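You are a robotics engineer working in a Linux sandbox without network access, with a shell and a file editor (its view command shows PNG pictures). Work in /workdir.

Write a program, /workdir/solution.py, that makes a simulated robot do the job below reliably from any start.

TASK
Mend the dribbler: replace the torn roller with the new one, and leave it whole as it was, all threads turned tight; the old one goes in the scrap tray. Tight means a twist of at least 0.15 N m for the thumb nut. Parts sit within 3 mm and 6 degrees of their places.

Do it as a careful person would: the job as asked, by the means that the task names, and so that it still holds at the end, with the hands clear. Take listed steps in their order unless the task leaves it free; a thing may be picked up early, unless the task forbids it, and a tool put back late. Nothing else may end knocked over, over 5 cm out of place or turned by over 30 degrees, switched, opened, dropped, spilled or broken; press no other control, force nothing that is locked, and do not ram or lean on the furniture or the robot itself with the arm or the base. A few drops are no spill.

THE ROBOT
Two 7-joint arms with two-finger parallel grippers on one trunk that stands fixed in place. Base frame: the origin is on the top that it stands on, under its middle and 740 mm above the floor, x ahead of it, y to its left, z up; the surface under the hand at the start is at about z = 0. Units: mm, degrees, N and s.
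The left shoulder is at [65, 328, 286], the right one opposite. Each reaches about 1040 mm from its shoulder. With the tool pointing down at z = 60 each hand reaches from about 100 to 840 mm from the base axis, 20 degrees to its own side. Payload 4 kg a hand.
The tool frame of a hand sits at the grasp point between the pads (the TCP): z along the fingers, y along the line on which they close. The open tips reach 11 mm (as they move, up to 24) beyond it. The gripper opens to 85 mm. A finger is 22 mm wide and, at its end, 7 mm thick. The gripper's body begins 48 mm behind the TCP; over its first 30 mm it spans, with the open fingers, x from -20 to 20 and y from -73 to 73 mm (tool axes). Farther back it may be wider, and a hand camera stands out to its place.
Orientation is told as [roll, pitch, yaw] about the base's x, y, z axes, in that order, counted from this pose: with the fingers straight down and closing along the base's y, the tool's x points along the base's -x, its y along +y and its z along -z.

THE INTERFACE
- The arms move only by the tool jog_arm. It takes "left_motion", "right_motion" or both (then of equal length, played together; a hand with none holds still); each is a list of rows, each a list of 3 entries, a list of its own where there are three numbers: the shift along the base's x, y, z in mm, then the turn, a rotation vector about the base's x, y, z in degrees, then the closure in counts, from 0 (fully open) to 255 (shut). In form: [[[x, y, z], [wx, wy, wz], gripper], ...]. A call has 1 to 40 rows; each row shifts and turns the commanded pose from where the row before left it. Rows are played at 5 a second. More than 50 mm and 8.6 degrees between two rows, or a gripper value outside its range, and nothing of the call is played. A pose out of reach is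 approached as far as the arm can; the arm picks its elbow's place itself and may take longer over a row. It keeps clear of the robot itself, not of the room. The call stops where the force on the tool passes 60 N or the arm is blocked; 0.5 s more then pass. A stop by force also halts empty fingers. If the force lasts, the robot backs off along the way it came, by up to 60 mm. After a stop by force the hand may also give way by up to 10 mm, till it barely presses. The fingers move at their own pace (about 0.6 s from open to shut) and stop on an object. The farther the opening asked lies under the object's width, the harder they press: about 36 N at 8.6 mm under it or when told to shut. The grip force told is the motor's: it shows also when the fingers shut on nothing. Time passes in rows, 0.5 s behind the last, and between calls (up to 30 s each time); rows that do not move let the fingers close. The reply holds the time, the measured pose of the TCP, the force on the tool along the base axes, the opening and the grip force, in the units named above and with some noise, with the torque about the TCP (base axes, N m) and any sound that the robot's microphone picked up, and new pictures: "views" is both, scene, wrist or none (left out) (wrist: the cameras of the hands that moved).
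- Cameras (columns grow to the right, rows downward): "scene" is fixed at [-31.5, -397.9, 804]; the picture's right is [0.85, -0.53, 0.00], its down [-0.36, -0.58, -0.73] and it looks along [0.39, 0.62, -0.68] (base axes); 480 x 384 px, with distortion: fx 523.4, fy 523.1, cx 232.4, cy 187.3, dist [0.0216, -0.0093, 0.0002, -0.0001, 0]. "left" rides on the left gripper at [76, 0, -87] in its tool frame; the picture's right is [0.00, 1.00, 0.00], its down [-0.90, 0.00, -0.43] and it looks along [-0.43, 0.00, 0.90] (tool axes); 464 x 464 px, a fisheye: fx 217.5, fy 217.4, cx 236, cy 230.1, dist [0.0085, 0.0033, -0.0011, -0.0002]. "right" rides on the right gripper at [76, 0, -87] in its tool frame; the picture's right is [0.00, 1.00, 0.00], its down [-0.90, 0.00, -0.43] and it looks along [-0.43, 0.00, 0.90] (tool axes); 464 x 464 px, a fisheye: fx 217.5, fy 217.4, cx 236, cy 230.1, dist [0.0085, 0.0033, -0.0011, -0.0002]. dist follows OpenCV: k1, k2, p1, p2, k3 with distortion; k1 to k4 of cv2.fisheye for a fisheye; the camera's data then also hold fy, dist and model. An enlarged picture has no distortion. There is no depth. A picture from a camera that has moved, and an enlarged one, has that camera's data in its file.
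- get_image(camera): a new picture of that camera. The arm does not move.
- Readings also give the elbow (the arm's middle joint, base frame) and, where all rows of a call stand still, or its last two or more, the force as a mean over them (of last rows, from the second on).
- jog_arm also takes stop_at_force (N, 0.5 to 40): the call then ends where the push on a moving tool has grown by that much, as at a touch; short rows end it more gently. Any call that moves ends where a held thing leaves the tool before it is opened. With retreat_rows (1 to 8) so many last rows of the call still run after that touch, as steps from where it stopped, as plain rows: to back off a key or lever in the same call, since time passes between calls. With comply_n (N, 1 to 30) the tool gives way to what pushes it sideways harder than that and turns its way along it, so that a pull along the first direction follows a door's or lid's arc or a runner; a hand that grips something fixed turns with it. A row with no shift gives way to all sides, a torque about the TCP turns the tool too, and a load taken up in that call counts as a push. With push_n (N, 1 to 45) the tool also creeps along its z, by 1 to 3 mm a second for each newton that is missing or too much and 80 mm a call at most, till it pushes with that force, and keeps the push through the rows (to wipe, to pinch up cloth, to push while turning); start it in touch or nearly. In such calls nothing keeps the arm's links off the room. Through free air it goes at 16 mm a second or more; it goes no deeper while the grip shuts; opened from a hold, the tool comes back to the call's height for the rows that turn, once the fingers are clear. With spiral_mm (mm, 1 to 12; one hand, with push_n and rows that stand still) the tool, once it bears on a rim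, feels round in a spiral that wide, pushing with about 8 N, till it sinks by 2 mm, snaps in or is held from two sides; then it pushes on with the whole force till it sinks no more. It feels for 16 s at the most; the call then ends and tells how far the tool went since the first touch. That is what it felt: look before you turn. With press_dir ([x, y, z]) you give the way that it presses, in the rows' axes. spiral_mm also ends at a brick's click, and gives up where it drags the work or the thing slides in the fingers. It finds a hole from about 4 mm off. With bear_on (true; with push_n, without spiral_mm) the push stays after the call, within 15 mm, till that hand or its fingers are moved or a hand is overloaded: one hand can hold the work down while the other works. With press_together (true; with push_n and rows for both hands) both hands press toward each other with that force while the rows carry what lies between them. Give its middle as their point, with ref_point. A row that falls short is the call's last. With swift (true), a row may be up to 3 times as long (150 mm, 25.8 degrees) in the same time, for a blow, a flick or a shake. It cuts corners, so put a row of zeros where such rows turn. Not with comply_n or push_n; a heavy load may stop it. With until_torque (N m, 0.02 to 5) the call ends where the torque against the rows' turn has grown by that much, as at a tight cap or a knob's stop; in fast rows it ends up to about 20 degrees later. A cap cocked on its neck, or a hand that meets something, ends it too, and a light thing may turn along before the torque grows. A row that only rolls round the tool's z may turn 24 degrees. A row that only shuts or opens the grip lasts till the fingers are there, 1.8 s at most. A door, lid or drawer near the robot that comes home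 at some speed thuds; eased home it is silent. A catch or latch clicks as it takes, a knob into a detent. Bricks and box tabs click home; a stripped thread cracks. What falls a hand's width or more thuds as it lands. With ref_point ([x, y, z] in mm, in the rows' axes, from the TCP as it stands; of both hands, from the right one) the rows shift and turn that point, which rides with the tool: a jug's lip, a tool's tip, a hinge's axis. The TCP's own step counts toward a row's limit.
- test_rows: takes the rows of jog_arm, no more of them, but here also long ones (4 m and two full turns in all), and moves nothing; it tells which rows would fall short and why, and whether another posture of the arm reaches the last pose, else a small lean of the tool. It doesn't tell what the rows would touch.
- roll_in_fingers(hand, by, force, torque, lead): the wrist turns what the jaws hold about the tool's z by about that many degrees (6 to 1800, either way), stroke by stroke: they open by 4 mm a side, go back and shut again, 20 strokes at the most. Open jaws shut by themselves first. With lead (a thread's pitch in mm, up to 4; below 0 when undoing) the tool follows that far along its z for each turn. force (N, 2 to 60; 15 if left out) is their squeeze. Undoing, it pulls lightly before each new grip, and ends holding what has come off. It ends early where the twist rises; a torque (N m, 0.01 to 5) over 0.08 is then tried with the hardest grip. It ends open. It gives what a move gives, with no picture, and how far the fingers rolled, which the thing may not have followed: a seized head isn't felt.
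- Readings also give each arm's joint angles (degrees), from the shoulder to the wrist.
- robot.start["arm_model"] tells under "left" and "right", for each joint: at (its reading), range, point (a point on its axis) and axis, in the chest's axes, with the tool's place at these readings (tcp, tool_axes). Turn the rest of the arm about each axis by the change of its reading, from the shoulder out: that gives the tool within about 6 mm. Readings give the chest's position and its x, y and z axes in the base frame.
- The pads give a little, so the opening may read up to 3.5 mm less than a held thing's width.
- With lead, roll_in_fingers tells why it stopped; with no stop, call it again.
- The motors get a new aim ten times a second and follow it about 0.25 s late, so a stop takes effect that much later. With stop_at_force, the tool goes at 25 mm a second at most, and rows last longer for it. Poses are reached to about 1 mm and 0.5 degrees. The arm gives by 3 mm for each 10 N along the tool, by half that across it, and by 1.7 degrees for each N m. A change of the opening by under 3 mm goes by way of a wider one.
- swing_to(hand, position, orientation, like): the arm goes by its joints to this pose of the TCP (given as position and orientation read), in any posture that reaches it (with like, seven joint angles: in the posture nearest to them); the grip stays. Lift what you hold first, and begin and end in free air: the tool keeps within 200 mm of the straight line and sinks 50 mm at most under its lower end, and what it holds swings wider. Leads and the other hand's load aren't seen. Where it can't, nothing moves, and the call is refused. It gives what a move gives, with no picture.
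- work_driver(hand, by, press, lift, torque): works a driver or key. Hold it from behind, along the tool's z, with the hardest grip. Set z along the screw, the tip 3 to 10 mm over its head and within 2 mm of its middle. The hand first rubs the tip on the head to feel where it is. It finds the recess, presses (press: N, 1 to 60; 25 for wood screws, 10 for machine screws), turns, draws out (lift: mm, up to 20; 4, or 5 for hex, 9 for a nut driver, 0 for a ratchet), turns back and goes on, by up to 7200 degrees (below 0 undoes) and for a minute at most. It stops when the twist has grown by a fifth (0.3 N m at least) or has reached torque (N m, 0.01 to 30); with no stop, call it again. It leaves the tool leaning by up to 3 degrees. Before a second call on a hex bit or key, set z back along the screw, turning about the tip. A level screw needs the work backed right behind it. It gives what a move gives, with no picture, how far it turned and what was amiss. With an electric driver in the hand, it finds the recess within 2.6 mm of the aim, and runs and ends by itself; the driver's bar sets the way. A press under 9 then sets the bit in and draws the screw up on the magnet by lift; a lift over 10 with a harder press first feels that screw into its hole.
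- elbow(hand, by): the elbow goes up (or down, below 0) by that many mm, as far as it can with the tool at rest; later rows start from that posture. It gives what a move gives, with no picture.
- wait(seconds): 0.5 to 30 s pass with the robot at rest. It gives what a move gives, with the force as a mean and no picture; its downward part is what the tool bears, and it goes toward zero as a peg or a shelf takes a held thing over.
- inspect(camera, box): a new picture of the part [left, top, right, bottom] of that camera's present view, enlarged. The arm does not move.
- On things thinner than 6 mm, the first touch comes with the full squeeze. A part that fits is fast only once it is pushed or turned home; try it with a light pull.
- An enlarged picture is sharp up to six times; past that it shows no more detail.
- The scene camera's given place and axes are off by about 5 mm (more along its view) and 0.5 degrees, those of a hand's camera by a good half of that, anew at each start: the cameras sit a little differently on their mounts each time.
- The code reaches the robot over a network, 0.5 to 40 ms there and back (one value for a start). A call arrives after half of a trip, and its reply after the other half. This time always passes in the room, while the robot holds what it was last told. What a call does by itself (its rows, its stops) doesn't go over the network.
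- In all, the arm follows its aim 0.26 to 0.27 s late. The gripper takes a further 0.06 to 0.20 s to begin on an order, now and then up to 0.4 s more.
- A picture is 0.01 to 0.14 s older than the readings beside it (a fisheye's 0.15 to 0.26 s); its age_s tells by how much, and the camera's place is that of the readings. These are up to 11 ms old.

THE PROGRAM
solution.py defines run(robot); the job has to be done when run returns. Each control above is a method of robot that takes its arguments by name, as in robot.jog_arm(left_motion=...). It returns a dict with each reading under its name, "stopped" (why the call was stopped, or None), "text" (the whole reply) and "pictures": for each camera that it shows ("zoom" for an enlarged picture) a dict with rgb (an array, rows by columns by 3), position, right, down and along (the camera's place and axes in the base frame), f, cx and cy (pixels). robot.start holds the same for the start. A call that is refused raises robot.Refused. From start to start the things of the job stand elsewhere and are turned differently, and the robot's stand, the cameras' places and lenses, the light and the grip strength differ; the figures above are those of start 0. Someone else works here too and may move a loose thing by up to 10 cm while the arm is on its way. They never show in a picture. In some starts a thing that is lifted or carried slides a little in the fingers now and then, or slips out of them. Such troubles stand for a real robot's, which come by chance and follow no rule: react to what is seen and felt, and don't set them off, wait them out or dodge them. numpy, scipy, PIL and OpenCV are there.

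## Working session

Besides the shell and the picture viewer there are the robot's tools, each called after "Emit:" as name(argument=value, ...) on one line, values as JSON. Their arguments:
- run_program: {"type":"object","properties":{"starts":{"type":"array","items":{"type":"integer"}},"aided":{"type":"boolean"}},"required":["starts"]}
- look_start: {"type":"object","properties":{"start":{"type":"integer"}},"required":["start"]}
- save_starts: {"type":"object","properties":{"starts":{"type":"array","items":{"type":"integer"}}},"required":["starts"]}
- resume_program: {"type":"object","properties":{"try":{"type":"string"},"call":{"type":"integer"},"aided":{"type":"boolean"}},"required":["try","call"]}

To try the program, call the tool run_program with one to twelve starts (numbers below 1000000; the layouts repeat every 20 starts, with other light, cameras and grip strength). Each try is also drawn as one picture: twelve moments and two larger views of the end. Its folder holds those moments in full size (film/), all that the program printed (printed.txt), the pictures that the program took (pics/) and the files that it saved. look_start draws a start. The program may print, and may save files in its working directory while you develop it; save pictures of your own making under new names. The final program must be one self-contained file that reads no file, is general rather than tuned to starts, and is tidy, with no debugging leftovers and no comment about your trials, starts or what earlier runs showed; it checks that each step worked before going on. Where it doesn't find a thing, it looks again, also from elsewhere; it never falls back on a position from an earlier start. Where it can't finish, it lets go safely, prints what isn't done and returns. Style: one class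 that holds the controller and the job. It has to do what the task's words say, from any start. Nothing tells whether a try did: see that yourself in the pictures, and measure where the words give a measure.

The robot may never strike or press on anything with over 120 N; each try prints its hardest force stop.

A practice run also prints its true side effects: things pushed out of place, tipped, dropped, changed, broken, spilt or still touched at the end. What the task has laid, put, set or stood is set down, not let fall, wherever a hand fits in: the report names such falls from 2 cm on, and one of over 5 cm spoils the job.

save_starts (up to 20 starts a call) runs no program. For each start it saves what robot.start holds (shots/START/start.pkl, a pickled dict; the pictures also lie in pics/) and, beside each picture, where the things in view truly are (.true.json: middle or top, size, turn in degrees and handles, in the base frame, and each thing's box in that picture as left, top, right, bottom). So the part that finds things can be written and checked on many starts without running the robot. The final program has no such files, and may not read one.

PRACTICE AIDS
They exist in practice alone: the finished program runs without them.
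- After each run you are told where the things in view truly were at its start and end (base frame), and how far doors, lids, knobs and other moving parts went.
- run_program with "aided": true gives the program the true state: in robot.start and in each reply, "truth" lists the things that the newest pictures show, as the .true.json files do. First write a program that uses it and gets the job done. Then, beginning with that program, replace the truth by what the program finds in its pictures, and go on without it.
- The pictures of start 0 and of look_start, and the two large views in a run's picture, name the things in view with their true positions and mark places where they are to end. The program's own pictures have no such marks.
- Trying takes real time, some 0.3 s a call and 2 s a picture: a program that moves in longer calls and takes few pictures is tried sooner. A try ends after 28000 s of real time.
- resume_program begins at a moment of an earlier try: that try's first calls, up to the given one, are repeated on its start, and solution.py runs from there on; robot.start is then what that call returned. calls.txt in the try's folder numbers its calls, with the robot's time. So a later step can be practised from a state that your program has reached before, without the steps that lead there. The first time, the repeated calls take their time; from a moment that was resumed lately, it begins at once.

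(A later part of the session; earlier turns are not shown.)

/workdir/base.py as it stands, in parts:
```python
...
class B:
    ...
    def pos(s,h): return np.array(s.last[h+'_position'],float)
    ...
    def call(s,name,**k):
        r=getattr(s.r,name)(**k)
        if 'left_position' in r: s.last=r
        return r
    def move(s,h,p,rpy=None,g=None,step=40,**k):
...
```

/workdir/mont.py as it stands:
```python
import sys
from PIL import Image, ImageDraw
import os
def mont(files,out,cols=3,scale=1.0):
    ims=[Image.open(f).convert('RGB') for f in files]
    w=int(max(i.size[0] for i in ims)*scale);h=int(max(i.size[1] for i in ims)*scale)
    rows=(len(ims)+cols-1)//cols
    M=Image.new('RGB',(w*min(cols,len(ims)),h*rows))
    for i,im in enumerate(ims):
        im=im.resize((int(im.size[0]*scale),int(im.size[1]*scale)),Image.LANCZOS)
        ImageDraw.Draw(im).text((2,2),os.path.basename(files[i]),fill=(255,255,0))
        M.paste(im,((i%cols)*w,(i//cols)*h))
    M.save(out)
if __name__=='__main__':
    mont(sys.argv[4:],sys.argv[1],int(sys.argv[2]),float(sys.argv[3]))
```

Emit:
resume_program(try="006_start0", call=113, aided=true)

```text
start 0: the program ran to its end; ended at 320 s after 36 calls; force stops 0; side effects: none; picture: runs/007_start0/film.png
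truly, at the start (base frame, mm): new roller middle [471.0, 82.0, 9.0], turned 40.0 degrees; bearing bridge middle [360.0, 100.0, 58.0], turned -90.0 degrees; thumb nut middle [372.0, 146.0, 62.0], turned -90.0 degrees; thumb nut middle [372.0, 54.0, 62.0], turned -90.0 degrees; torn roller middle [349.0, 100.0, 40.0], turned -90.0 degrees; scrap top [445.0, -135.0, 4.0], turned -90.0 degrees; roller rest middle [300.0, -90.0, 6.0], turned -90.0 degrees; scrap tray middle [445.0, -135.0, 15.0], turned -90.0 degrees; leaflet middle [612.0, 301.0, 133.0], turned -91.0 degrees
truly, at the end (base frame, mm): new roller middle [349.0, 98.0, 45.0], turned -91.0 degrees; bearing bridge middle [239.0, 150.0, 13.0], turned -89.0 degrees; thumb nut middle [258.0, 50.0, 7.0], turned -111.0 degrees; thumb nut middle [261.0, -1.0, 7.0], turned 116.0 degrees; torn roller middle [447.0, -132.0, 13.0], turned -90.0 degrees; roller rest middle [300.0, -90.0, 6.0], turned -90.0 degrees; scrap tray middle [445.0, -135.0, 15.0], turned -90.0 degrees; leaflet middle [612.0, 301.0, 133.0], turned -91.0 degrees
05, 0.06, -0.07] M [-0.02, 0.0, 0.04] w 85.4 0.1 j 21.8 91.3 
 294.4 [299.8, 99.3, 110.9] [0.0, -0.2, -0.1] F [-0.59, 0.31, -0.11] M [0.0, -0.01, 0.04] w 85.4 0.1 j 29.1 81.3 
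 296.1 [289.7, 100.5, 79.5] [-0.2, -29.9, 0.0] F [0.4, -0.08, -0.42] M [-0.01, -0.01, 0.02] w 85.4 0.0 j 54.7 42.9 
 297.9 [380.5, 100.1, 129.1] [0.2, 0.0, 0.1] F [0.36, -0.41, 0.64] M [0.0, 0.01, -0.06] w 85.4 0.1 j 21.6 88.2 
 299.8 [470.6, 82.2, 130.6] [-0.2, -0.2, 40.0] F [0.29, -0.04, 0.19] M [0.05, 0.02, -0.02] w 34.9 0.0 j 17.0 138.4 
 301.4 [472.7, 82.1, 49.5] [-0.2, -0.2, 40.0] F [0.01, 0.23, -0.69] M [-0.01, 0.02, -0.02] w 34.9 0.1 j 16.8 135.7 
 303.7 [469.6, 80.8, 26.1] [-0.2, -0.2, 40.0] F [0.02, 0.25, 0.15] M [-0.01, 0.0, -0.04] w 34.9 0.0 j 16.8 134.5 
grip 255 304.8 [469.6, 80.8, 26.1] [-0.2, -0.2, 40.0] F [0.21, -0.12, 0.1] M [0.01, -0.01, 0.01] w 17.5 35.6 j 16.8 134.6 
 306.4 [471.8, 81.7, 110.2] [-0.2, -0.2, 40.0] F [-0.06, -0.09, 0.33] M [0.01, -0.03, -0.01] w 17.5 36.3 j 16.9 137.8 
   T new roller [473.0, 83.0, 93.0] 40.0 175 [83.0, 103.0]
   T torn roller [447.0, -132.0, 13.0] -90.0 1 [4.0, 22.0]
   T roller rest [300.0, -90.0, 6.0] -90.0 0 [0.0, 11.0]
 310.7 [349.7, 101.2, 110.7] [0.1, 0.1, -89.9] F [0.07, 0.2, -0.4] M [-0.03, -0.03, 0.04] w 17.5 35.4 j 29.1 2.3 
 311.9 [350.1, 99.7, 74.5] [0.1, 0.1, -90.4] F [0.01, 0.04, -1.19] M [0.0, 0.01, 0.0] w 17.5 35.7 j 29.9 0.3 
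 313.0 [349.3, 100.3, 74.0] [0.1, 0.1, -89.9] F [0.32, -0.01, -0.55] M [-0.02, 0.02, -0.01] w 17.5 35.9 j 30.0 0.6 
 314.2 [347.5, 99.8, 76.1] [-0.2, -0.3, -89.9] F [-0.11, -0.14, -0.56] M [0.0, 0.03, -0.01] w 17.5 35.9 j 30.1 0.8 
 315.3 [348.8, 99.7, 74.6] [0.1, 0.1, -89.9] F [0.07, 0.01, -0.35] M [0.01, -0.01, 0.01] w 17.5 35.9 j 30.0 0.6 
 317.2 [347.4, 100.0, 67.9] [0.1, 0.0, -89.9] F [-0.4, -0.2, 1.0] M [-0.07, 0.04, -0.02] w 17.5 35.6 j 30.4 0.2 stopped in row 7 (right hand): the force on the tool changed by as muc
   T new roller [348.0, 99.0, 50.0] -90.0 171 [39.0, 60.0]
   T torn roller [447.0, -132.0, 13.0] -90.0 1 [4.0, 22.0]
   T roller rest [300.0, -90.0, 6.0] -90.0 0 [0.0, 11.0]
grip 150 318.4 [348.2, 99.4, 67.8] [0.1, 0.0, -89.9] F [0.11, 0.2, 0.09] M [-0.01, 0.01, 0.0] w 35.4 0.0 j 30.2 0.3 
 319.7 [361.7, 100.7, 109.7] [0.1, 0.0, -89.9] F [0.38, -0.02, 0.68] M [-0.01, -0.03, 0.0] w 35.4 0.1 j 28.8 4.3 
   T new roller [349.0, 98.0, 45.0] -91.0 167 [29.0, 60.0]
   T torn roller [447.0, -132.0, 13.0] -90.0 1 [4.0, 22.0]
   T roller rest [300.0, -90.0, 6.0] -90.0 0 [0.0, 11.0]
```

```bash
cd /workdir; head -22 runs/007*/printed.txt;  cd runs/007*/pics; python3 ../../../mont.py /workdir/pics/m.png 3 1.3 $(ls *_zoom.png | tail -9)
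```

```text
 271.8 [347.8, 101.1, 99.2] [0.0, 0.0, -89.8] F [-0.03, 0.04, -0.95] M [0.05, -0.01, 0.01] w 34.8 0.0 j 35.6 9.9 
 274.9 [349.5, 97.7, 56.1] [0.0, 0.0, -89.8] F [0.14, 0.31, -0.06] M [-0.04, -0.02, -0.02] w 34.8 0.0 j 36.4 8.4 
grip 255 276.0 [349.4, 97.8, 56.0] [0.0, 0.0, -89.8] F [-0.28, 0.04, 0.17] M [-0.01, 0.03, -0.02] w 17.9 35.5 j 36.4 8.3 
 278.2 [348.8, 100.6, 109.7] [0.0, 0.0, -89.8] F [0.04, 0.01, -0.21] M [0.0, 0.0, -0.01] w 17.4 35.5 j 35.5 10.8 
   T new roller [471.0, 82.0, 9.0] 40.0 176 [-1.0, 19.0]
   T torn roller [349.0, 103.0, 94.0] -90.0 3 [84.0, 103.0]
   T roller rest [300.0, -90.0, 6.0] -90.0 0 [0.0, 11.0]
 280.5 [444.8, -135.9, 110.1] [0.0, 0.0, -90.3] F [0.23, -0.28, 0.01] M [0.01, -0.02, 0.0] w 17.4 35.9 j 0.6 35.1 
 281.9 [444.2, -134.9, 44.4] [0.0, 0.0, -90.3] F [0.13, 0.38, -0.95] M [-0.01, -0.05, -0.01] w 17.4 35.0 j 4.8 30.2 
 284.4 [446.6, -134.4, 29.0] [0.0, 0.0, -90.3] F [-0.1, -0.5, 0.7] M [-0.04, -0.05, 0.04] w 17.4 36.2 j 5.1 28.3 stopped in row 10 (right hand): the force on the tool changed by as mu
   T new roller [471.0, 82.0, 9.0] 40.0 176 [-1.0, 19.0]
   T torn roller [447.0, -132.0, 13.0] -90.0 3 [4.0, 22.0]
   T roller rest [300.0, -90.0, 6.0] -90.0 0 [0.0, 11.0]
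grip 150 285.6 [446.6, -134.4, 28.9] [0.0, 0.0, -90.3] F [0.09, -0.19, 0.0] M [-0.02, -0.01, -0.02] w 35.2 0.2 j 5.1 28.3 
 287.1 [444.0, -136.0, 119.5] [0.0, 0.0, -90.3] F [-0.41, -0.17, 0.42] M [0.02, 0.0, 0.01] w 35.2 0.1 j -0.2 35.4 
 289.4 [358.9, 99.6, 109.6] [-0.2, 0.0, -89.9] F [-0.1, 0.6, 0.06] M [0.02, 0.0, 0.0] w 85.4 0.0 j 34.1 11.4 
 292.8 [386.5, 77.7, 79.6] [0.3, 0.2, 0.0] F [-0.05, 0.06, -0.07] M [-0.02, 0.0, 0.04] w 85.4 0.1 j 21.8 91.3 
 294.4 [299.8, 99.3, 110.9] [0.0, -0.2, -0.1] F [-0.59, 0.31, -0.11] M [0.0, -0.01, 0.04] w 85.4 0.1 j 29.1 81.3 
 296.1 [289.7, 100.5, 79.5] [-0.2, -29.9, 0.0] F [0.4, -0.08, -0.42] M [-0.01, -0.01, 0.02] w 85.4 0.0 j 54.7 42.9 
 297.9 [380.5, 100.1, 129.1] [0.2, 0.0, 0.1] F [0.36, -0.41, 0.64] M [0.0, 0.01, -0.06] w 85.4 0.1 j 21.6 88.2 
 299.8 [470.6, 82.2, 130.6] [-0.2, -0.2, 40.0] F [0.29, -0.04, 0.19] M [0.05, 0.02, -0.02] w 34.9 0.0 j 17.0 138.4 
 301.4 [472.7, 82.1, 49.5] [-0.2, -0.2, 40.0] F [0.01, 0.23, -0.69] M [-0.01, 0.02, -0.02] w 34.9 0.1 j 16.8 135.7 
```

View /workdir/pics/m.png

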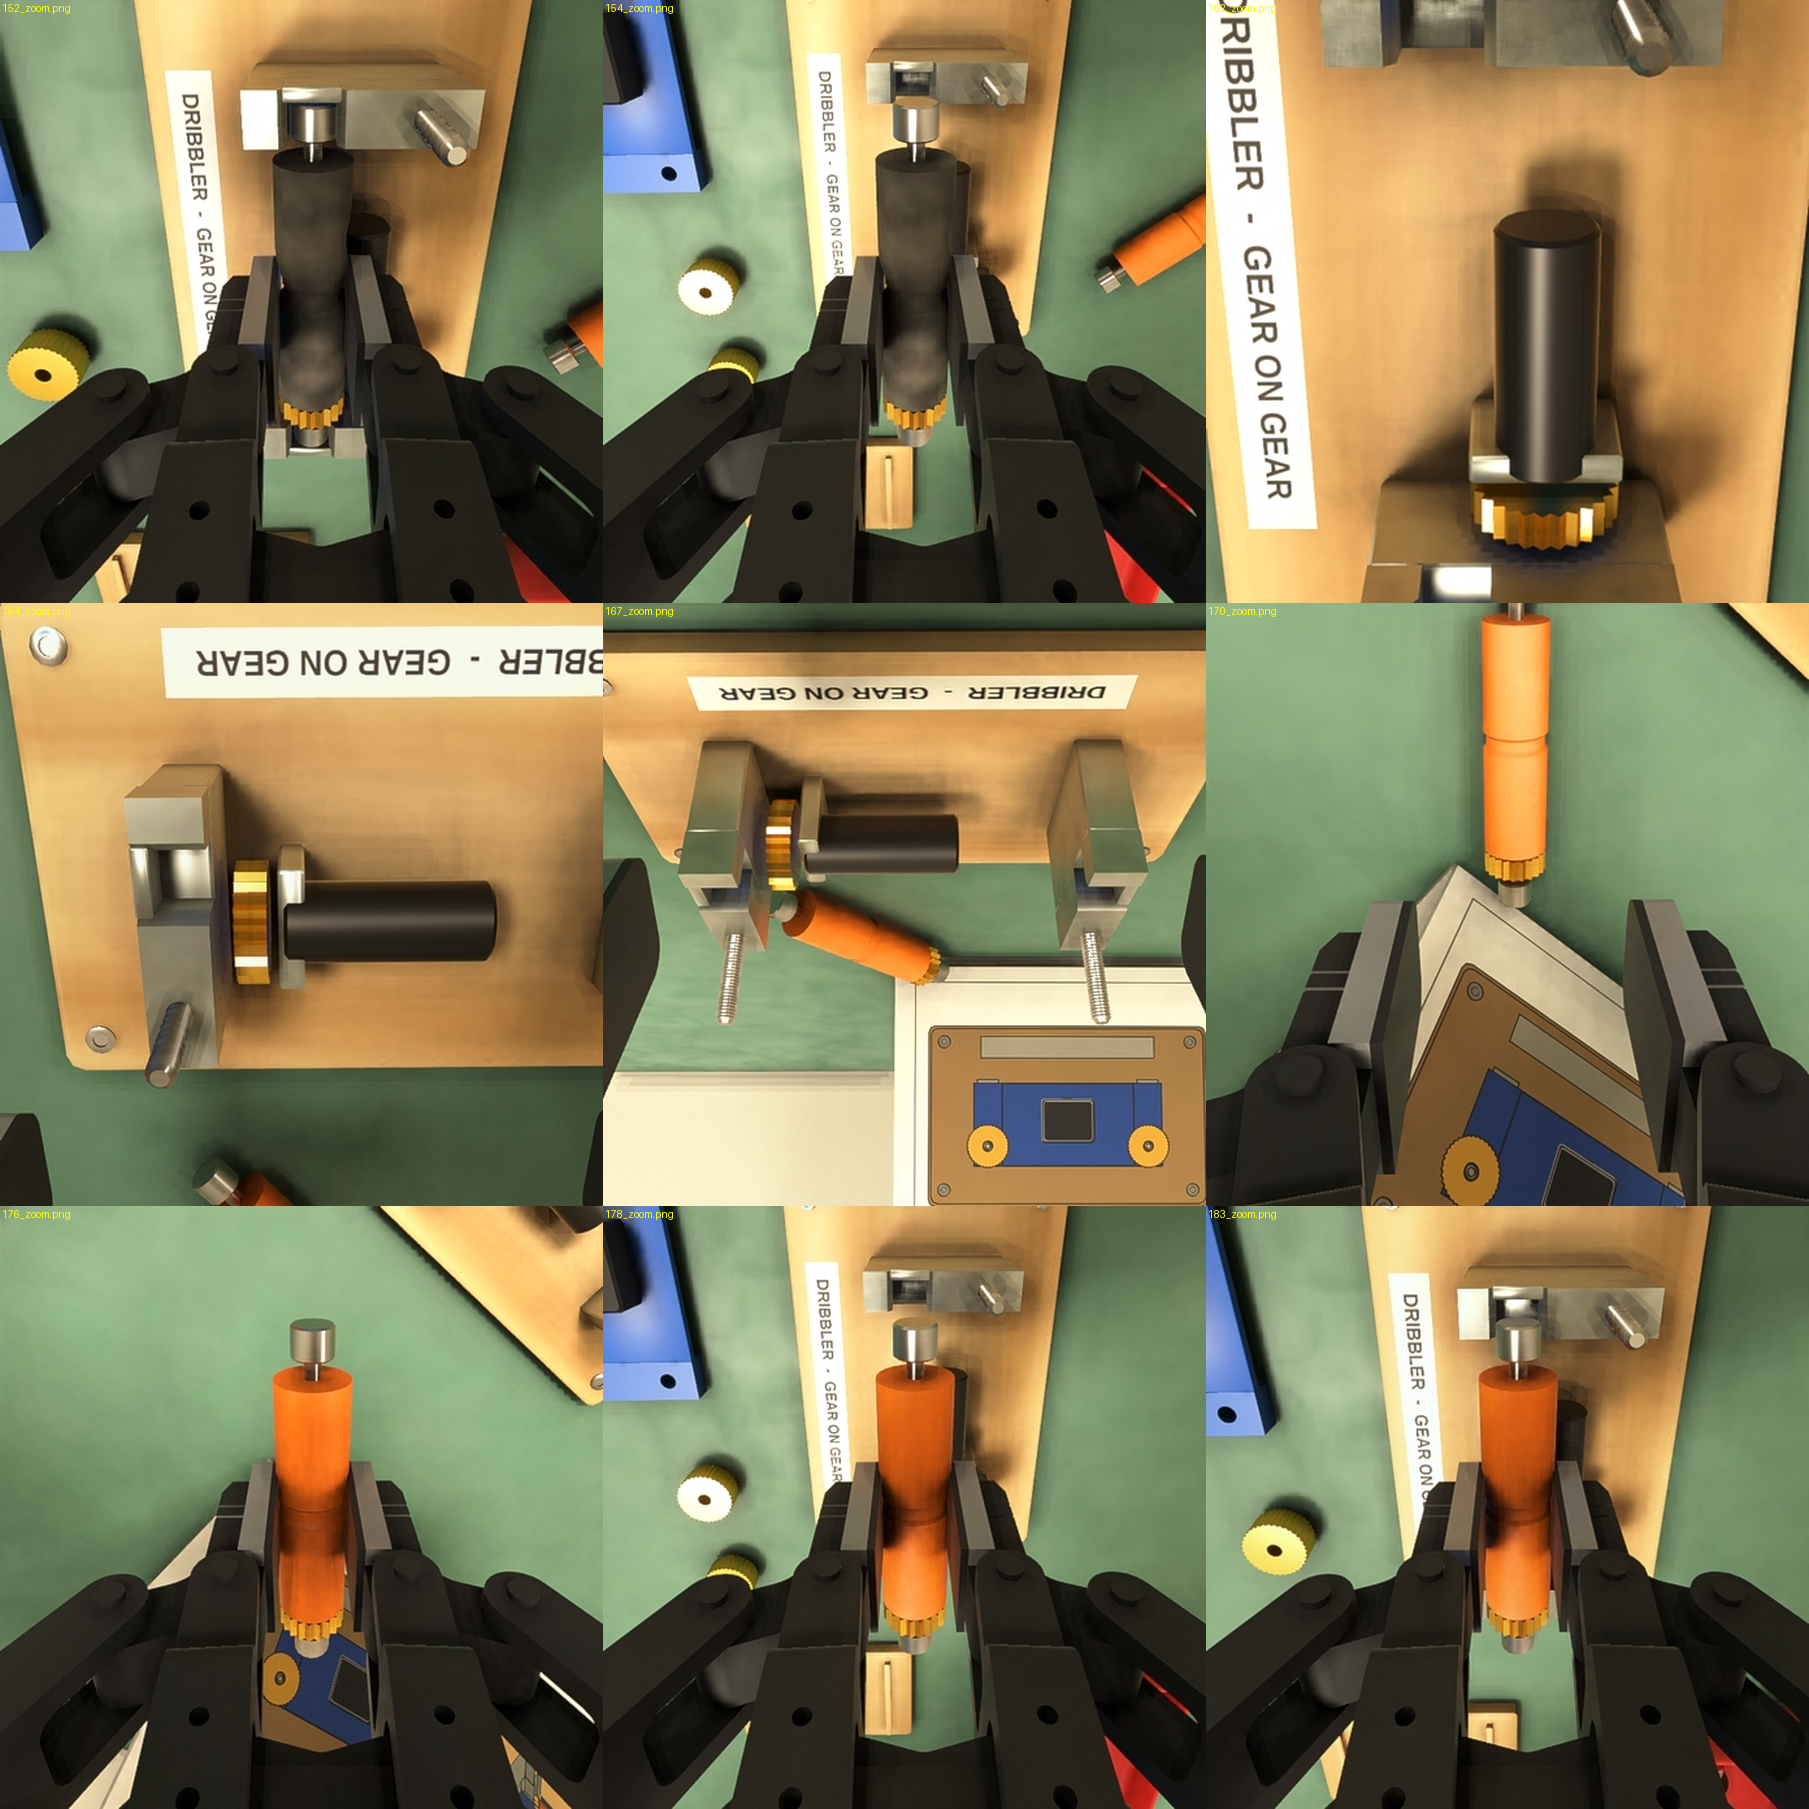

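```bash
cd /workdir; cat base.py > solution.py; cat >> solution.py <<'E'
def run(robot):
    b=B(robot); h='right'; b.g[h]=0
    T={t['name']:t for t in robot.start['truth']}
    c=np.array(T['bearing bridge']['centre']); a=T['bearing bridge']['yaw']+90
    ex=np.array([np.cos(np.radians(a)),np.sin(np.radians(a)),0]); ey=np.array([-ex[1],ex[0],0])
    data=[]
    def keep(r,name):
        data.append((name,{k:v for k,v in r.items()},dict(b.last,pictures=None)))
    b.move('left',[250,450,380],[0,0,0])
    b.move(h,[c[0]-10,c[1]-70,330],[0,0,0]); keep(robot.get_image(camera=h),'over')
    for k,yaw in enumerate([45,-45,-135,-225]):
        y=np.radians(a+yaw)
        p=c+np.array([np.cos(y),np.sin(y),0])*35; p[2]=140
        b.move(h,p,[0,0,a+yaw])
        keep(robot.inspect(camera=h,box=[126,70,346,290]),'cal%d'%k)
    b.move(h,[c[0],c[1],170],[0,0,-110])
    n=np.array(T['new roller']['centre'])
    b.move(h,[n[0]-10,n[1],170],[0,0,0])
    keep(robot.inspect(camera=h,box=[146,100,326,280]),'roller')
    pickle.dump((robot.start,data),open('data.pkl','wb'))
    if abs(n[0]-471)>2: return
    b.move(h,[300,0,150],[0,0,0])
    p0=b.pos(h); cmd=np.zeros(3); o=np.zeros(3)
    def step(d,w=Z,n=1,still=1,**k):
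        nonlocal cmd,o
        cmd=cmd+np.array(d)*n; o=o+np.array(w)*n
        r=b.call('jog_arm',right_motion=[[d,w,0]]*n+[[Z,Z,0]]*still,**k)
        print(d,w,n,still,k,'t',r['clock'],'err',(b.pos(h)-p0-cmd).round(1),(np.array(r['right_orientation'])-o).round(1))
    for i in range(3): step([3,0,0]); step([-3,0,0])
    for i in range(3): step([0,0,-3]); step([0,0,3])
    for i in range(3): step([0,0,-.01],still=0)
    for i in range(3): step([0,0,0],still=3)
    for i in range(6): step([0,0,-1],still=0)
    for i in range(2): step([0,0,-.5],n=10); step([0,0,.5],n=10)
    for i in range(2): step([0,0,-1],n=10,stop_at_force=5); step([0,0,1],n=10,stop_at_force=5)
    for i in range(2): step([0,0,-30]); step([0,0,30])
    for i in range(5): step(Z,[.1,0,0])
    for i in range(5): step([.2,0,0])
E
```

```text
(no output)
```

Emit:
run_program(starts=[0,2,3,6,10,12,17,19], aided=true)

```text
start 0: the program ran to its end; ended at 83 s after 61 calls; force stops 0; side effects: none; picture: runs/008_start0/film.png
truly, at the start (base frame, mm): new roller middle [471.0, 82.0, 9.0], turned 40.0 degrees; bearing bridge middle [360.0, 100.0, 58.0], turned -90.0 degrees; thumb nut middle [372.0, 146.0, 62.0], turned -90.0 degrees; thumb nut middle [372.0, 54.0, 62.0], turned -90.0 degrees; torn roller middle [349.0, 100.0, 40.0], turned -90.0 degrees; scrap top [445.0, -135.0, 4.0], turned -90.0 degrees; roller rest middle [300.0, -90.0, 6.0], turned -90.0 degrees; scrap tray middle [445.0, -135.0, 15.0], turned -90.0 degrees; leaflet middle [612.0, 301.0, 133.0], turned -91.0 degrees
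truly, at the end (base frame, mm): new roller middle [471.0, 82.0, 9.0], turned 40.0 degrees; bearing bridge middle [360.0, 100.0, 58.0], turned -90.0 degrees; thumb nut middle [372.0, 146.0, 62.0], turned -90.0 degrees; thumb nut middle [372.0, 54.0, 62.0], turned -90.0 degrees; torn roller middle [349.0, 100.0, 40.0], turned -90.0 degrees; scrap top [445.0, -135.0, 4.0], turned -90.0 degrees; roller rest middle [300.0, -90.0, 6.0], turned -90.0 degrees; scrap tray middle [445.0, -135.0, 15.0], turned -90.0 degrees; leaflet middle [612.0, 301.0, 133.0], turned -91.0 degrees
 1.9 -0.3] [ 0.3  0.1 -0.1]
[0, 0, -0.01] [0, 0, 0] 1 0 {} t 38.5 err [ 0.1  1.9 -0.2] [ 0.3  0.1 -0.1]
[0, 0, -0.01] [0, 0, 0] 1 0 {} t 39.2 err [ 0.1  1.9 -0.2] [ 0.3  0.1 -0.1]
[0, 0, 0] [0, 0, 0] 1 3 {} t 40.6 err [ 0.1  1.9 -0.2] [ 0.3  0.1 -0.1]
[0, 0, 0] [0, 0, 0] 1 3 {} t 41.9 err [ 0.1  1.9 -0.2] [ 0.3  0.1 -0.1]
[0, 0, 0] [0, 0, 0] 1 3 {} t 43.2 err [ 0.1  1.9 -0.2] [ 0.3  0.1 -0.1]
[0, 0, -1] [0, 0, 0] 1 0 {} t 44.0 err [ 0.   1.8 -0.5] [ 0.3  0.1 -0.1]
[0, 0, -1] [0, 0, 0] 1 0 {} t 44.7 err [ 0.   1.8 -0.7] [ 0.3  0.1 -0.1]
[0, 0, -1] [0, 0, 0] 1 0 {} t 45.4 err [0.  1.8 0.4] [ 0.3  0.1 -0.1]
[0, 0, -1] [0, 0, 0] 1 0 {} t 46.2 err [-0.1  1.8  0.4] [ 0.3  0.1 -0.1]
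[0, 0, -1] [0, 0, 0] 1 0 {} t 46.9 err [-0.2  1.8  0.2] [ 0.3  0.1 -0.1]
[0, 0, -1] [0, 0, 0] 1 0 {} t 47.6 err [0.3 2.7 0.1] [ 0.3  0.1 -0.1]
[0, 0, -0.5] [0, 0, 0] 10 1 {} t 50.4 err [0.4 2.5 0.6] [ 0.3  0.1 -0.1]
[0, 0, 0.5] [0, 0, 0] 10 1 {} t 53.1 err [-0.8  3.   0.4] [ 0.3  0.1 -0.1]
[0, 0, -0.5] [0, 0, 0] 10 1 {} t 55.8 err [0.  2.2 0.2] [ 0.3  0.1 -0.1]
[0, 0, 0.5] [0, 0, 0] 10 1 {} t 58.6 err [ 0.2  2.1 -0.1] [ 0.3  0.1 -0.1]
[0, 0, -1] [0, 0, 0] 10 1 {'stop_at_force': 5} t 61.3 err [-0.4  1.5  0.4] [ 0.3  0.1 -0.1]
[0, 0, 1] [0, 0, 0] 10 1 {'stop_at_force': 5} t 64.0 err [-0.4  2.1 -0.9] [ 0.3  0.1 -0.1]
[0, 0, -1] [0, 0, 0] 10 1 {'stop_at_force': 5} t 66.8 err [-0.5  2.5 -0.6] [ 0.3  0.1 -0.1]
[0, 0, 1] [0, 0, 0] 10 1 {'stop_at_force': 5} t 69.5 err [ 0.8  2.4 -0.1] [ 0.3  0.1 -0.1]
[0, 0, -30] [0, 0, 0] 1 1 {} t 70.6 err [ 0.   2.  -0.2] [ 0.3  0.1 -0.1]
[0, 0, 30] [0, 0, 0] 1 1 {} t 71.5 err [0.8 2.5 0.1] [ 0.3  0.1 -0.1]
[0, 0, -30] [0, 0, 0] 1 1 {} t 72.5 err [1.1 1.3 0.6] [ 0.3  0.1 -0.1]
[0, 0, 30] [0, 0, 0] 1 1 {} t 73.4 err [1.2 1.6 2. ] [ 0.3  0.1 -0.1]
[0, 0, 0] [0.1, 0, 0] 1 1 {} t 74.3 err [1.1 1.6 1.6] [ 0.2  0.1 -0.1]
[0, 0, 0] [0.1, 0, 0] 1 1 {} t 75.3 err [0.9 1.5 0.3] [ 0.1  0.1 -0.1]
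[0, 0, 0] [0.1, 0, 0] 1 1 {} t 76.2 err [0.1 2.  0.5] [-0.   0.1 -0.1]
[0, 0, 0] [0.1, 0, 0] 1 1 {} t 77.1 err [0.4 2.8 0.6] [ 0.3 -0.2 -0.1]
[0, 0, 0] [0.1, 0, 0] 1 1 {} t 78.1 err [0.1 2.  0.6] [ 0.2 -0.2 -0.1]
[0.2, 0, 0] [0, 0, 0] 1 1 {} t 79.0 err [-0.1  2.   0.5] [ 0.2 -0.2 -0.1]
[0.2, 0, 0] [0, 0, 0] 1 1 {} t 80.0 err [-0.3  2.   0.5] [ 0.2 -0.2 -0.1]
[0.2, 0, 0] [0, 0, 0] 1 1 {} t 80.9 err [-0.1  2.8  0.4] [ 0.2 -0.2 -0.1]
[0.2, 0, 0] [0, 0, 0] 1 1 {} t 81.8 err [-0.2  2.8  0.4] [ 0.2 -0.2 -0.1]
[0.2, 0, 0] [0, 0, 0] 1 1 {} t 82.8 err [-0.4  2.8  0.4] [ 0.2 -0.2 -0.1]

start 2: the program ran to its end; ended at 21 s after 14 calls; force stops 0; side effects: none; picture: runs/008_start2/film.png
truly, at the start (base frame, mm): new roller middle [382.0, 10.0, 9.0], turned 153.0 degrees; bearing bridge middle [325.0, -99.0, 58.0], turned -45.0 degrees; thumb nut middle [301.0, -58.0, 62.0], turned -45.0 degrees; thumb nut middle [366.0, -123.0, 62.0], turned -45.0 degrees; torn roller middle [318.0, -107.0, 40.0], turned -45.0 degrees; scrap top [552.0, -205.0, 4.0], turned -45.0 degrees; leaflet middle [424.0, 151.0, 133.0], turned -51.0 degrees; roller rest middle [417.0, -276.0, 6.0], turned -45.0 degrees; scrap tray middle [552.0, -205.0, 15.0], turned -45.0 degrees
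truly, at the end (base frame, mm): new roller middle [382.0, 10.0, 9.0], turned 153.0 degrees; bearing bridge middle [325.0, -99.0, 58.0], turned -45.0 degrees; thumb nut middle [301.0, -58.0, 62.0], turned -45.0 degrees; thumb nut middle [366.0, -123.0, 62.0], turned -45.0 degrees; torn roller middle [318.0, -107.0, 40.0], turned -45.0 degrees; scrap top [552.0, -205.0, 4.0], turned -45.0 degrees; leaflet middle [424.0, 151.0, 133.0], turned -51.0 degrees; scrap tray middle [552.0, -205.0, 15.0], turned -45.0 degrees; roller rest middle [417.0, -276.0, 6.0], turned -45.0 degrees
 5.2 [249.5, 444.4, 379.1] [1.3, -0.2, -0.2] F [-6.7, -21.42, 2.38] M [1.0, -0.31, 0.2] w 82.3 0.1 j 48.8 173.6 
 8.2 [315.0, -169.2, 330.2] [0.0, -0.1, 0.1] F [-0.4, 1.03, -0.22] M [0.04, 0.05, 0.01] w 85.1 0.1 j 106.7 -166.7 
 11.6 [324.8, -63.1, 141.1] [-0.2, 0.0, 89.8] F [0.14, 0.31, -0.12] M [-0.01, 0.01, -0.02] w 85.1 0.2 j 89.7 -95.9 
 15.1 [360.3, -99.7, 139.3] [0.2, 0.2, 0.1] F [0.02, 0.08, 0.14] M [-0.02, -0.01, -0.05] w 85.1 0.2 j 88.0 -162.2 
 17.1 [343.6, -117.1, 139.4] [-0.1, 0.1, -40.9] F [0.5, 1.0, 0.5] M [0.01, 0.0, -0.01] w 85.1 0.1 j 80.5 -175.5 
 17.9 [342.9, -118.4, 139.5] [-0.1, 0.2, -41.4] F [-0.5, -0.4, 0.0] M [0.02, -0.01, -0.03] w 85.1 0.0 j 80.5 -175.6 
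 18.7 [343.0, -118.4, 139.7] [-0.1, 0.2, -41.4] F [-0.2, -0.2, 0.6] M [0.02, 0.03, 0.0] w 85.1 0.1 j 80.4 -175.6 
 20.9 [370.8, 10.0, 170.2] [0.2, -0.2, -0.1] F [0.08, 0.42, -0.57] M [0.03, 0.03, 0.03] w 85.1 0.1 j 91.0 -168.6

start 3: the program ran to its end; ended at 24 s after 14 calls; force stops 0; side effects: none; picture: runs/008_start3/film.png
truly, at the start (base frame, mm): new roller middle [425.0, 90.0, 9.0], turned -101.0 degrees; bearing bridge middle [360.0, 100.0, 58.0], turned -90.0 degrees; thumb nut middle [372.0, 146.0, 62.0], turned -90.0 degrees; thumb nut middle [372.0, 54.0, 62.0], turned -90.0 degrees; torn roller middle [349.0, 100.0, 40.0], turned -90.0 degrees; scrap top [445.0, -135.0, 4.0], turned -90.0 degrees; leaflet middle [586.0, 190.0, 133.0], turned -83.0 degrees; scrap tray middle [445.0, -135.0, 15.0], turned -90.0 degrees; roller rest middle [300.0, -90.0, 6.0], turned -90.0 degrees
truly, at the end (base frame, mm): new roller middle [425.0, 90.0, 9.0], turned -101.0 degrees; bearing bridge middle [360.0, 100.0, 58.0], turned -90.0 degrees; thumb nut middle [372.0, 146.0, 62.0], turned -90.0 degrees; thumb nut middle [372.0, 54.0, 62.0], turned -90.0 degrees; torn roller middle [349.0, 100.0, 40.0], turned -90.0 degrees; scrap top [445.0, -135.0, 4.0], turned -90.0 degrees; leaflet middle [586.0, 190.0, 133.0], turned -83.0 degrees; roller rest middle [300.0, -90.0, 6.0], turned -90.0 degrees; scrap tray middle [445.0, -135.0, 15.0], turned -90.0 degrees
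 2.5 [252.1, 452.0, 378.8] [0.0, 0.0, 0.0] F [-0.62, 0.48, 0.32] M [-0.02, 0.0, 0.04] w 85.2 0.0 j -107.5 158.8 
 4.4 [352.4, 28.4, 328.4] [0.0, 0.0, 0.0] F [-0.31, 0.15, 0.02] M [0.01, 0.01, -0.03] w 85.2 0.1 j 25.7 115.1 
 6.5 [383.1, 128.0, 139.6] [-0.1, -0.1, 44.9] F [0.0, 0.57, -0.8] M [0.02, 0.03, 0.0] w 85.2 0.0 j 33.1 145.9 
 9.9 [383.8, 73.6, 141.2] [0.1, 0.0, -45.0] F [-0.19, 0.1, -0.03] M [-0.01, 0.02, 0.0] w 85.2 0.0 j 37.2 70.0 
 13.2 [335.4, 74.8, 141.0] [0.1, 0.1, -134.8] F [0.38, 0.25, 0.1] M [-0.02, 0.02, -0.01] w 85.2 0.0 j 56.0 -10.2 
 16.6 [335.5, 125.4, 139.0] [-0.2, -0.1, 134.9] F [-0.1, 0.15, -0.19] M [-0.03, -0.02, 0.01] w 85.2 0.2 j 72.1 -90.4 
 20.5 [358.4, 99.3, 171.0] [0.2, 0.1, -110.0] F [-0.03, -0.02, 0.09] M [0.0, 0.02, 0.01] w 85.2 0.1 j 51.8 11.9 
 24.2 [415.6, 90.7, 169.3] [0.0, -0.1, 0.0] F [0.13, -0.03, 0.13] M [0.03, -0.01, 0.0] w 85.2 0.1 j 32.7 113.3

start 6: the program ran to its end; ended at 24 s after 14 calls; force stops 0; side effects: none; picture: runs/008_start6/film.png
truly, at the start (base frame, mm): new roller middle [426.0, 25.0, 15.0], turned 8.0 degrees; bearing bridge middle [360.0, 100.0, 58.0], turned -90.0 degrees; thumb nut middle [372.0, 146.0, 62.0], turned -90.0 degrees; thumb nut middle [372.0, 54.0, 62.0], turned -90.0 degrees; torn roller middle [349.0, 100.0, 40.0], turned -90.0 degrees; scrap top [445.0, -135.0, 4.0], turned -90.0 degrees; scrap tray middle [445.0, -135.0, 15.0], turned -90.0 degrees; roller rest middle [300.0, -90.0, 6.0], turned -90.0 degrees; leaflet middle [608.0, 244.0, 133.0], turned -84.0 degrees
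truly, at the end (base frame, mm): new roller middle [426.0, 25.0, 15.0], turned 8.0 degrees; bearing bridge middle [360.0, 100.0, 58.0], turned -90.0 degrees; thumb nut middle [372.0, 146.0, 62.0], turned -90.0 degrees; thumb nut middle [372.0, 54.0, 62.0], turned -90.0 degrees; torn roller middle [349.0, 100.0, 40.0], turned -90.0 degrees; scrap top [445.0, -135.0, 4.0], turned -90.0 degrees; scrap tray middle [445.0, -135.0, 15.0], turned -90.0 degrees; roller rest middle [300.0, -90.0, 6.0], turned -90.0 degrees; leaflet middle [608.0, 244.0, 133.0], turned -84.0 degrees
 2.2 [249.9, 451.8, 380.9] [0.0, 0.0, 0.0] F [-0.29, 0.36, 0.07] M [-0.01, -0.01, 0.0] w 85.2 0.0 j 80.3 143.9 
 4.1 [348.2, 30.4, 330.8] [0.0, 0.0, 0.0] F [0.23, 0.5, 0.22] M [-0.01, -0.02, 0.0] w 85.5 0.1 j 28.8 116.4 
 6.2 [383.9, 123.4, 139.2] [0.1, 0.2, 44.8] F [0.42, 0.74, -0.24] M [-0.02, -0.02, 0.0] w 85.5 0.0 j 33.9 148.1 
 9.6 [387.4, 76.9, 140.7] [-0.1, -0.3, -44.7] F [0.07, -0.08, -0.39] M [0.01, 0.01, 0.01] w 85.5 0.0 j 40.7 73.5 
 12.9 [335.5, 74.1, 140.0] [-0.1, -0.1, -135.0] F [-0.24, -0.14, -0.08] M [0.0, 0.02, -0.04] w 85.5 0.0 j 58.1 -7.9 
 16.3 [336.7, 125.5, 138.9] [0.0, 0.0, 135.1] F [0.33, 0.01, -0.16] M [0.0, -0.01, 0.0] w 85.5 0.0 j 74.6 -87.6 
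 20.2 [360.2, 99.3, 169.7] [0.1, 0.2, -110.0] F [-0.27, -0.26, 0.08] M [0.0, 0.04, 0.0] w 85.5 0.0 j 54.1 14.5 
 23.9 [415.5, 26.2, 170.4] [0.1, 0.0, -0.2] F [-0.02, 0.15, -0.23] M [0.01, 0.03, 0.0] w 85.5 0.1 j 27.2 119.0

start 10: the program ran to its end; ended at 24 s after 14 calls; force stops 0; side effects: none; picture: runs/008_start10/film.png
truly, at the start (base frame, mm): new roller middle [320.0, 86.0, 18.0], turned 84.0 degrees; bearing bridge middle [360.0, 100.0, 58.0], turned -90.0 degrees; thumb nut middle [372.0, 146.0, 62.0], turned -90.0 degrees; thumb nut middle [372.0, 54.0, 62.0], turned -90.0 degrees; torn roller middle [349.0, 100.0, 40.0], turned -90.0 degrees; scrap top [445.0, -135.0, 4.0], turned -90.0 degrees; leaflet middle [534.0, 278.0, 133.0], turned -87.0 degrees; roller rest middle [300.0, -90.0, 6.0], turned -90.0 degrees; scrap tray middle [445.0, -135.0, 15.0], turned -90.0 degrees
truly, at the end (base frame, mm): new roller middle [320.0, 86.0, 18.0], turned 84.0 degrees; bearing bridge middle [360.0, 100.0, 58.0], turned -90.0 degrees; thumb nut middle [372.0, 146.0, 62.0], turned -90.0 degrees; thumb nut middle [372.0, 54.0, 62.0], turned -90.0 degrees; torn roller middle [349.0, 100.0, 40.0], turned -90.0 degrees; scrap top [445.0, -135.0, 4.0], turned -90.0 degrees; roller rest middle [300.0, -90.0, 6.0], turned -90.0 degrees; leaflet middle [534.0, 278.0, 133.0], turned -87.0 degrees; scrap tray middle [445.0, -135.0, 15.0], turned -90.0 degrees
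 2.7 [250.5, 448.3, 379.6] [0.0, -0.1, 0.0] F [-0.93, 0.4, -0.04] M [0.0, 0.02, 0.0] w 85.1 0.1 j -111.5 162.4 
 4.2 [351.0, 28.4, 330.3] [0.0, 0.0, 0.0] F [-0.09, 0.65, -0.14] M [-0.01, 0.01, 0.02] w 85.2 0.0 j 40.3 124.0 
 6.4 [384.5, 127.5, 139.5] [-0.2, 0.2, 44.9] F [-0.18, 0.47, -0.66] M [0.02, -0.02, 0.01] w 85.2 0.1 j 42.5 157.6 
 9.8 [384.0, 73.1, 140.1] [0.0, -0.1, -44.8] F [0.19, 0.2, 0.26] M [0.02, 0.03, 0.0] w 85.2 0.0 j 50.4 83.2 
 13.2 [334.7, 75.8, 140.1] [0.2, 0.0, -134.9] F [0.13, -0.06, -0.09] M [0.01, -0.02, -0.01] w 85.2 0.1 j 71.0 3.1 
 16.6 [334.0, 125.1, 139.3] [0.0, 0.0, 134.7] F [-0.05, 0.05, 0.03] M [-0.02, 0.01, -0.01] w 85.2 0.1 j 84.4 -77.8 
 20.6 [359.3, 99.5, 169.7] [0.1, -0.1, -110.0] F [0.0, 0.31, 0.12] M [0.01, 0.0, 0.02] w 85.2 0.1 j 65.9 24.6 
 24.3 [311.0, 86.0, 170.3] [0.0, -0.2, 0.1] F [0.01, 0.29, -0.12] M [-0.03, 0.0, 0.0] w 85.2 0.1 j 52.3 115.7

start 12: the program ran to its end; ended at 20 s after 14 calls; force stops 0; side effects: none; picture: runs/008_start12/film.png
truly, at the start (base frame, mm): new roller middle [493.0, -121.0, 9.0], turned 166.0 degrees; bearing bridge middle [361.0, -134.0, 58.0], turned -45.0 degrees; thumb nut middle [337.0, -93.0, 62.0], turned -45.0 degrees; thumb nut middle [402.0, -158.0, 62.0], turned -45.0 degrees; torn roller middle [353.0, -142.0, 40.0], turned -45.0 degrees; scrap top [587.0, -240.0, 4.0], turned -45.0 degrees; leaflet middle [468.0, 117.0, 133.0], turned -44.0 degrees; roller rest middle [453.0, -311.0, 6.0], turned -45.0 degrees; scrap tray middle [587.0, -240.0, 15.0], turned -45.0 degrees
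truly, at the end (base frame, mm): new roller middle [493.0, -121.0, 9.0], turned 166.0 degrees; bearing bridge middle [361.0, -134.0, 58.0], turned -45.0 degrees; thumb nut middle [337.0, -93.0, 62.0], turned -45.0 degrees; thumb nut middle [402.0, -158.0, 62.0], turned -45.0 degrees; torn roller middle [353.0, -142.0, 40.0], turned -45.0 degrees; scrap top [587.0, -240.0, 4.0], turned -45.0 degrees; scrap tray middle [587.0, -240.0, 15.0], turned -45.0 degrees; leaflet middle [468.0, 117.0, 133.0], turned -44.0 degrees; roller rest middle [453.0, -311.0, 6.0], turned -45.0 degrees
 3.8 [248.9, 444.5, 379.9] [1.0, -0.2, -0.1] F [-5.94, -18.26, 2.03] M [0.82, -0.2, 0.13] w 82.8 0.0 j 48.8 173.8 
 7.7 [350.1, -203.9, 330.3] [-0.1, 0.0, 0.0] F [-0.18, 0.82, -0.12] M [0.03, 0.0, 0.0] w 85.3 0.1 j 95.1 -159.5 
 11.1 [361.6, -100.0, 139.3] [0.2, -0.1, 89.8] F [0.33, 0.31, -0.89] M [0.01, -0.01, 0.01] w 85.3 0.0 j 80.1 -88.8 
 14.4 [396.7, -133.0, 141.4] [-0.3, 0.0, 0.1] F [-0.16, -0.21, 0.46] M [0.01, -0.04, 0.0] w 85.3 0.1 j 80.1 -157.3 
 16.6 [377.3, -152.9, 140.0] [0.3, -0.2, -47.0] F [0.8, -0.8, -0.4] M [0.01, -0.02, 0.02] w 85.3 0.1 j 72.7 -175.3 
 17.3 [376.5, -154.3, 140.1] [0.4, 0.0, -47.5] F [0.1, -0.3, 0.3] M [0.02, 0.0, -0.01] w 85.3 0.0 j 72.6 -175.4 
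 18.1 [376.3, -155.2, 140.1] [0.3, 0.0, -47.5] F [0.1, -0.2, 0.5] M [0.03, -0.03, 0.03] w 85.3 0.0 j 72.5 -175.2 
 20.2 [483.4, -120.4, 170.3] [0.0, 0.3, -0.3] F [0.31, 0.08, -0.24] M [-0.01, -0.02, -0.01] w 85.3 0.0 j 68.7 -150.0

start 17: the program ran to its end; ended at 25 s after 14 calls; force stops 0; side effects: none; picture: runs/008_start17/film.png
truly, at the start (base frame, mm): new roller middle [395.0, 148.0, 9.0], turned -101.0 degrees; bearing bridge middle [310.0, 50.0, 58.0], turned -90.0 degrees; thumb nut middle [322.0, 96.0, 62.0], turned -90.0 degrees; thumb nut middle [322.0, 4.0, 62.0], turned -90.0 degrees; scrap top [395.0, -185.0, 4.0], turned -90.0 degrees; leaflet middle [543.0, 123.0, 133.0], turned -91.0 degrees; scrap tray middle [395.0, -185.0, 15.0], turned -90.0 degrees; roller rest middle [250.0, -140.0, 6.0], turned -90.0 degrees
truly, at the end (base frame, mm): new roller middle [395.0, 148.0, 9.0], turned -101.0 degrees; bearing bridge middle [310.0, 50.0, 58.0], turned -90.0 degrees; thumb nut middle [322.0, 96.0, 62.0], turned -90.0 degrees; thumb nut middle [322.0, 4.0, 62.0], turned -90.0 degrees; scrap top [395.0, -185.0, 4.0], turned -90.0 degrees; leaflet middle [543.0, 123.0, 133.0], turned -91.0 degrees; roller rest middle [250.0, -140.0, 6.0], turned -90.0 degrees; scrap tray middle [395.0, -185.0, 15.0], turned -90.0 degrees
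 3.3 [248.9, 450.2, 379.5] [0.0, 0.0, 0.0] F [-0.39, 0.46, -0.03] M [-0.01, 0.02, -0.02] w 85.2 0.1 j -101.1 150.4 
 5.2 [298.3, -20.8, 330.1] [0.0, 0.0, 0.0] F [-0.33, 0.53, -0.01] M [0.0, 0.0, -0.03] w 85.3 0.0 j 15.0 114.2 
 7.3 [334.4, 76.0, 140.4] [-0.1, -0.1, 44.9] F [0.32, 0.28, -0.67] M [0.01, 0.01, 0.0] w 85.3 0.1 j 27.1 138.4 
 10.7 [336.5, 24.7, 139.9] [0.1, 0.1, -44.9] F [0.04, -0.14, -0.02] M [-0.01, 0.01, 0.02] w 85.3 0.1 j 32.9 65.9 
 14.0 [285.6, 25.0, 140.2] [0.1, 0.0, -134.9] F [0.16, 0.01, 0.0] M [0.0, 0.01, -0.01] w 85.3 0.1 j 53.4 -15.7 
 17.4 [284.7, 73.5, 140.4] [-0.3, -0.1, 134.9] F [0.03, 0.06, 0.2] M [-0.02, -0.01, -0.03] w 85.3 0.1 j 73.6 -94.4 
 21.3 [310.7, 49.7, 169.5] [0.2, 0.3, -110.2] F [-0.04, -0.16, 0.14] M [-0.01, 0.0, 0.01] w 85.3 0.1 j 48.8 7.4 
 25.1 [384.4, 147.9, 169.8] [-0.1, -0.1, 0.1] F [0.33, 0.38, 0.11] M [-0.01, 0.01, 0.0] w 85.3 0.1 j 38.8 106.6

start 19: the program ran to its end; ended at 24 s after 14 calls; force stops 0; side effects: none; picture: runs/008_start19/film.png
truly, at the start (base frame, mm): new roller middle [335.0, 178.0, 18.0], turned 162.0 degrees; bearing bridge middle [360.0, 100.0, 58.0], turned -90.0 degrees; thumb nut middle [372.0, 146.0, 62.0], turned -90.0 degrees; thumb nut middle [372.0, 54.0, 62.0], turned -90.0 degrees; torn roller middle [349.0, 100.0, 40.0], turned -90.0 degrees; scrap top [445.0, -135.0, 4.0], turned -90.0 degrees; leaflet middle [549.0, 276.0, 133.0], turned -80.0 degrees; roller rest middle [300.0, -90.0, 6.0], turned -90.0 degrees; scrap tray middle [445.0, -135.0, 15.0], turned -90.0 degrees
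truly, at the end (base frame, mm): new roller middle [335.0, 178.0, 18.0], turned 162.0 degrees; bearing bridge middle [360.0, 100.0, 58.0], turned -90.0 degrees; thumb nut middle [372.0, 146.0, 62.0], turned -90.0 degrees; thumb nut middle [372.0, 54.0, 62.0], turned -90.0 degrees; torn roller middle [349.0, 100.0, 40.0], turned -90.0 degrees; scrap top [445.0, -135.0, 4.0], turned -90.0 degrees; leaflet middle [549.0, 276.0, 133.0], turned -80.0 degrees; roller rest middle [300.0, -90.0, 6.0], turned -90.0 degrees; scrap tray middle [445.0, -135.0, 15.0], turned -90.0 degrees
 2.5 [249.0, 449.8, 380.0] [0.0, -0.1, 0.0] F [-0.85, 0.61, 0.37] M [0.01, 0.01, -0.01] w 85.5 0.1 j -107.1 157.2 
 4.1 [349.6, 30.3, 329.9] [0.0, 0.0, 0.0] F [0.3, 0.81, 0.02] M [0.01, 0.01, -0.02] w 85.3 0.0 j 41.7 124.3 
 6.3 [386.2, 123.3, 140.1] [0.0, 0.1, 45.2] F [0.14, 0.5, -0.59] M [-0.06, -0.01, 0.01] w 85.3 0.0 j 42.5 158.8 
 9.7 [384.5, 76.2, 140.2] [0.0, 0.1, -45.3] F [-0.11, -0.23, -0.07] M [-0.03, -0.01, 0.03] w 85.3 0.1 j 52.1 84.6 
 13.1 [334.9, 75.0, 141.0] [-0.2, -0.3, -134.7] F [-0.15, 0.18, -0.03] M [-0.02, -0.03, -0.04] w 85.3 0.0 j 70.8 4.1 
 16.6 [335.0, 124.7, 139.0] [0.1, 0.1, 135.0] F [-0.1, -0.25, -0.06] M [0.01, 0.01, 0.02] w 85.3 0.1 j 84.9 -76.7 
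 20.6 [360.3, 100.1, 170.9] [0.1, -0.2, -110.1] F [0.04, 0.03, -0.2] M [-0.01, -0.02, 0.0] w 85.3 0.0 j 66.6 25.1 
 24.3 [325.6, 179.0, 169.1] [-0.2, 0.1, -0.1] F [-0.53, 0.19, -0.4] M [0.0, -0.01, 0.01] w 85.3 0.0 j 58.1 113.5
```

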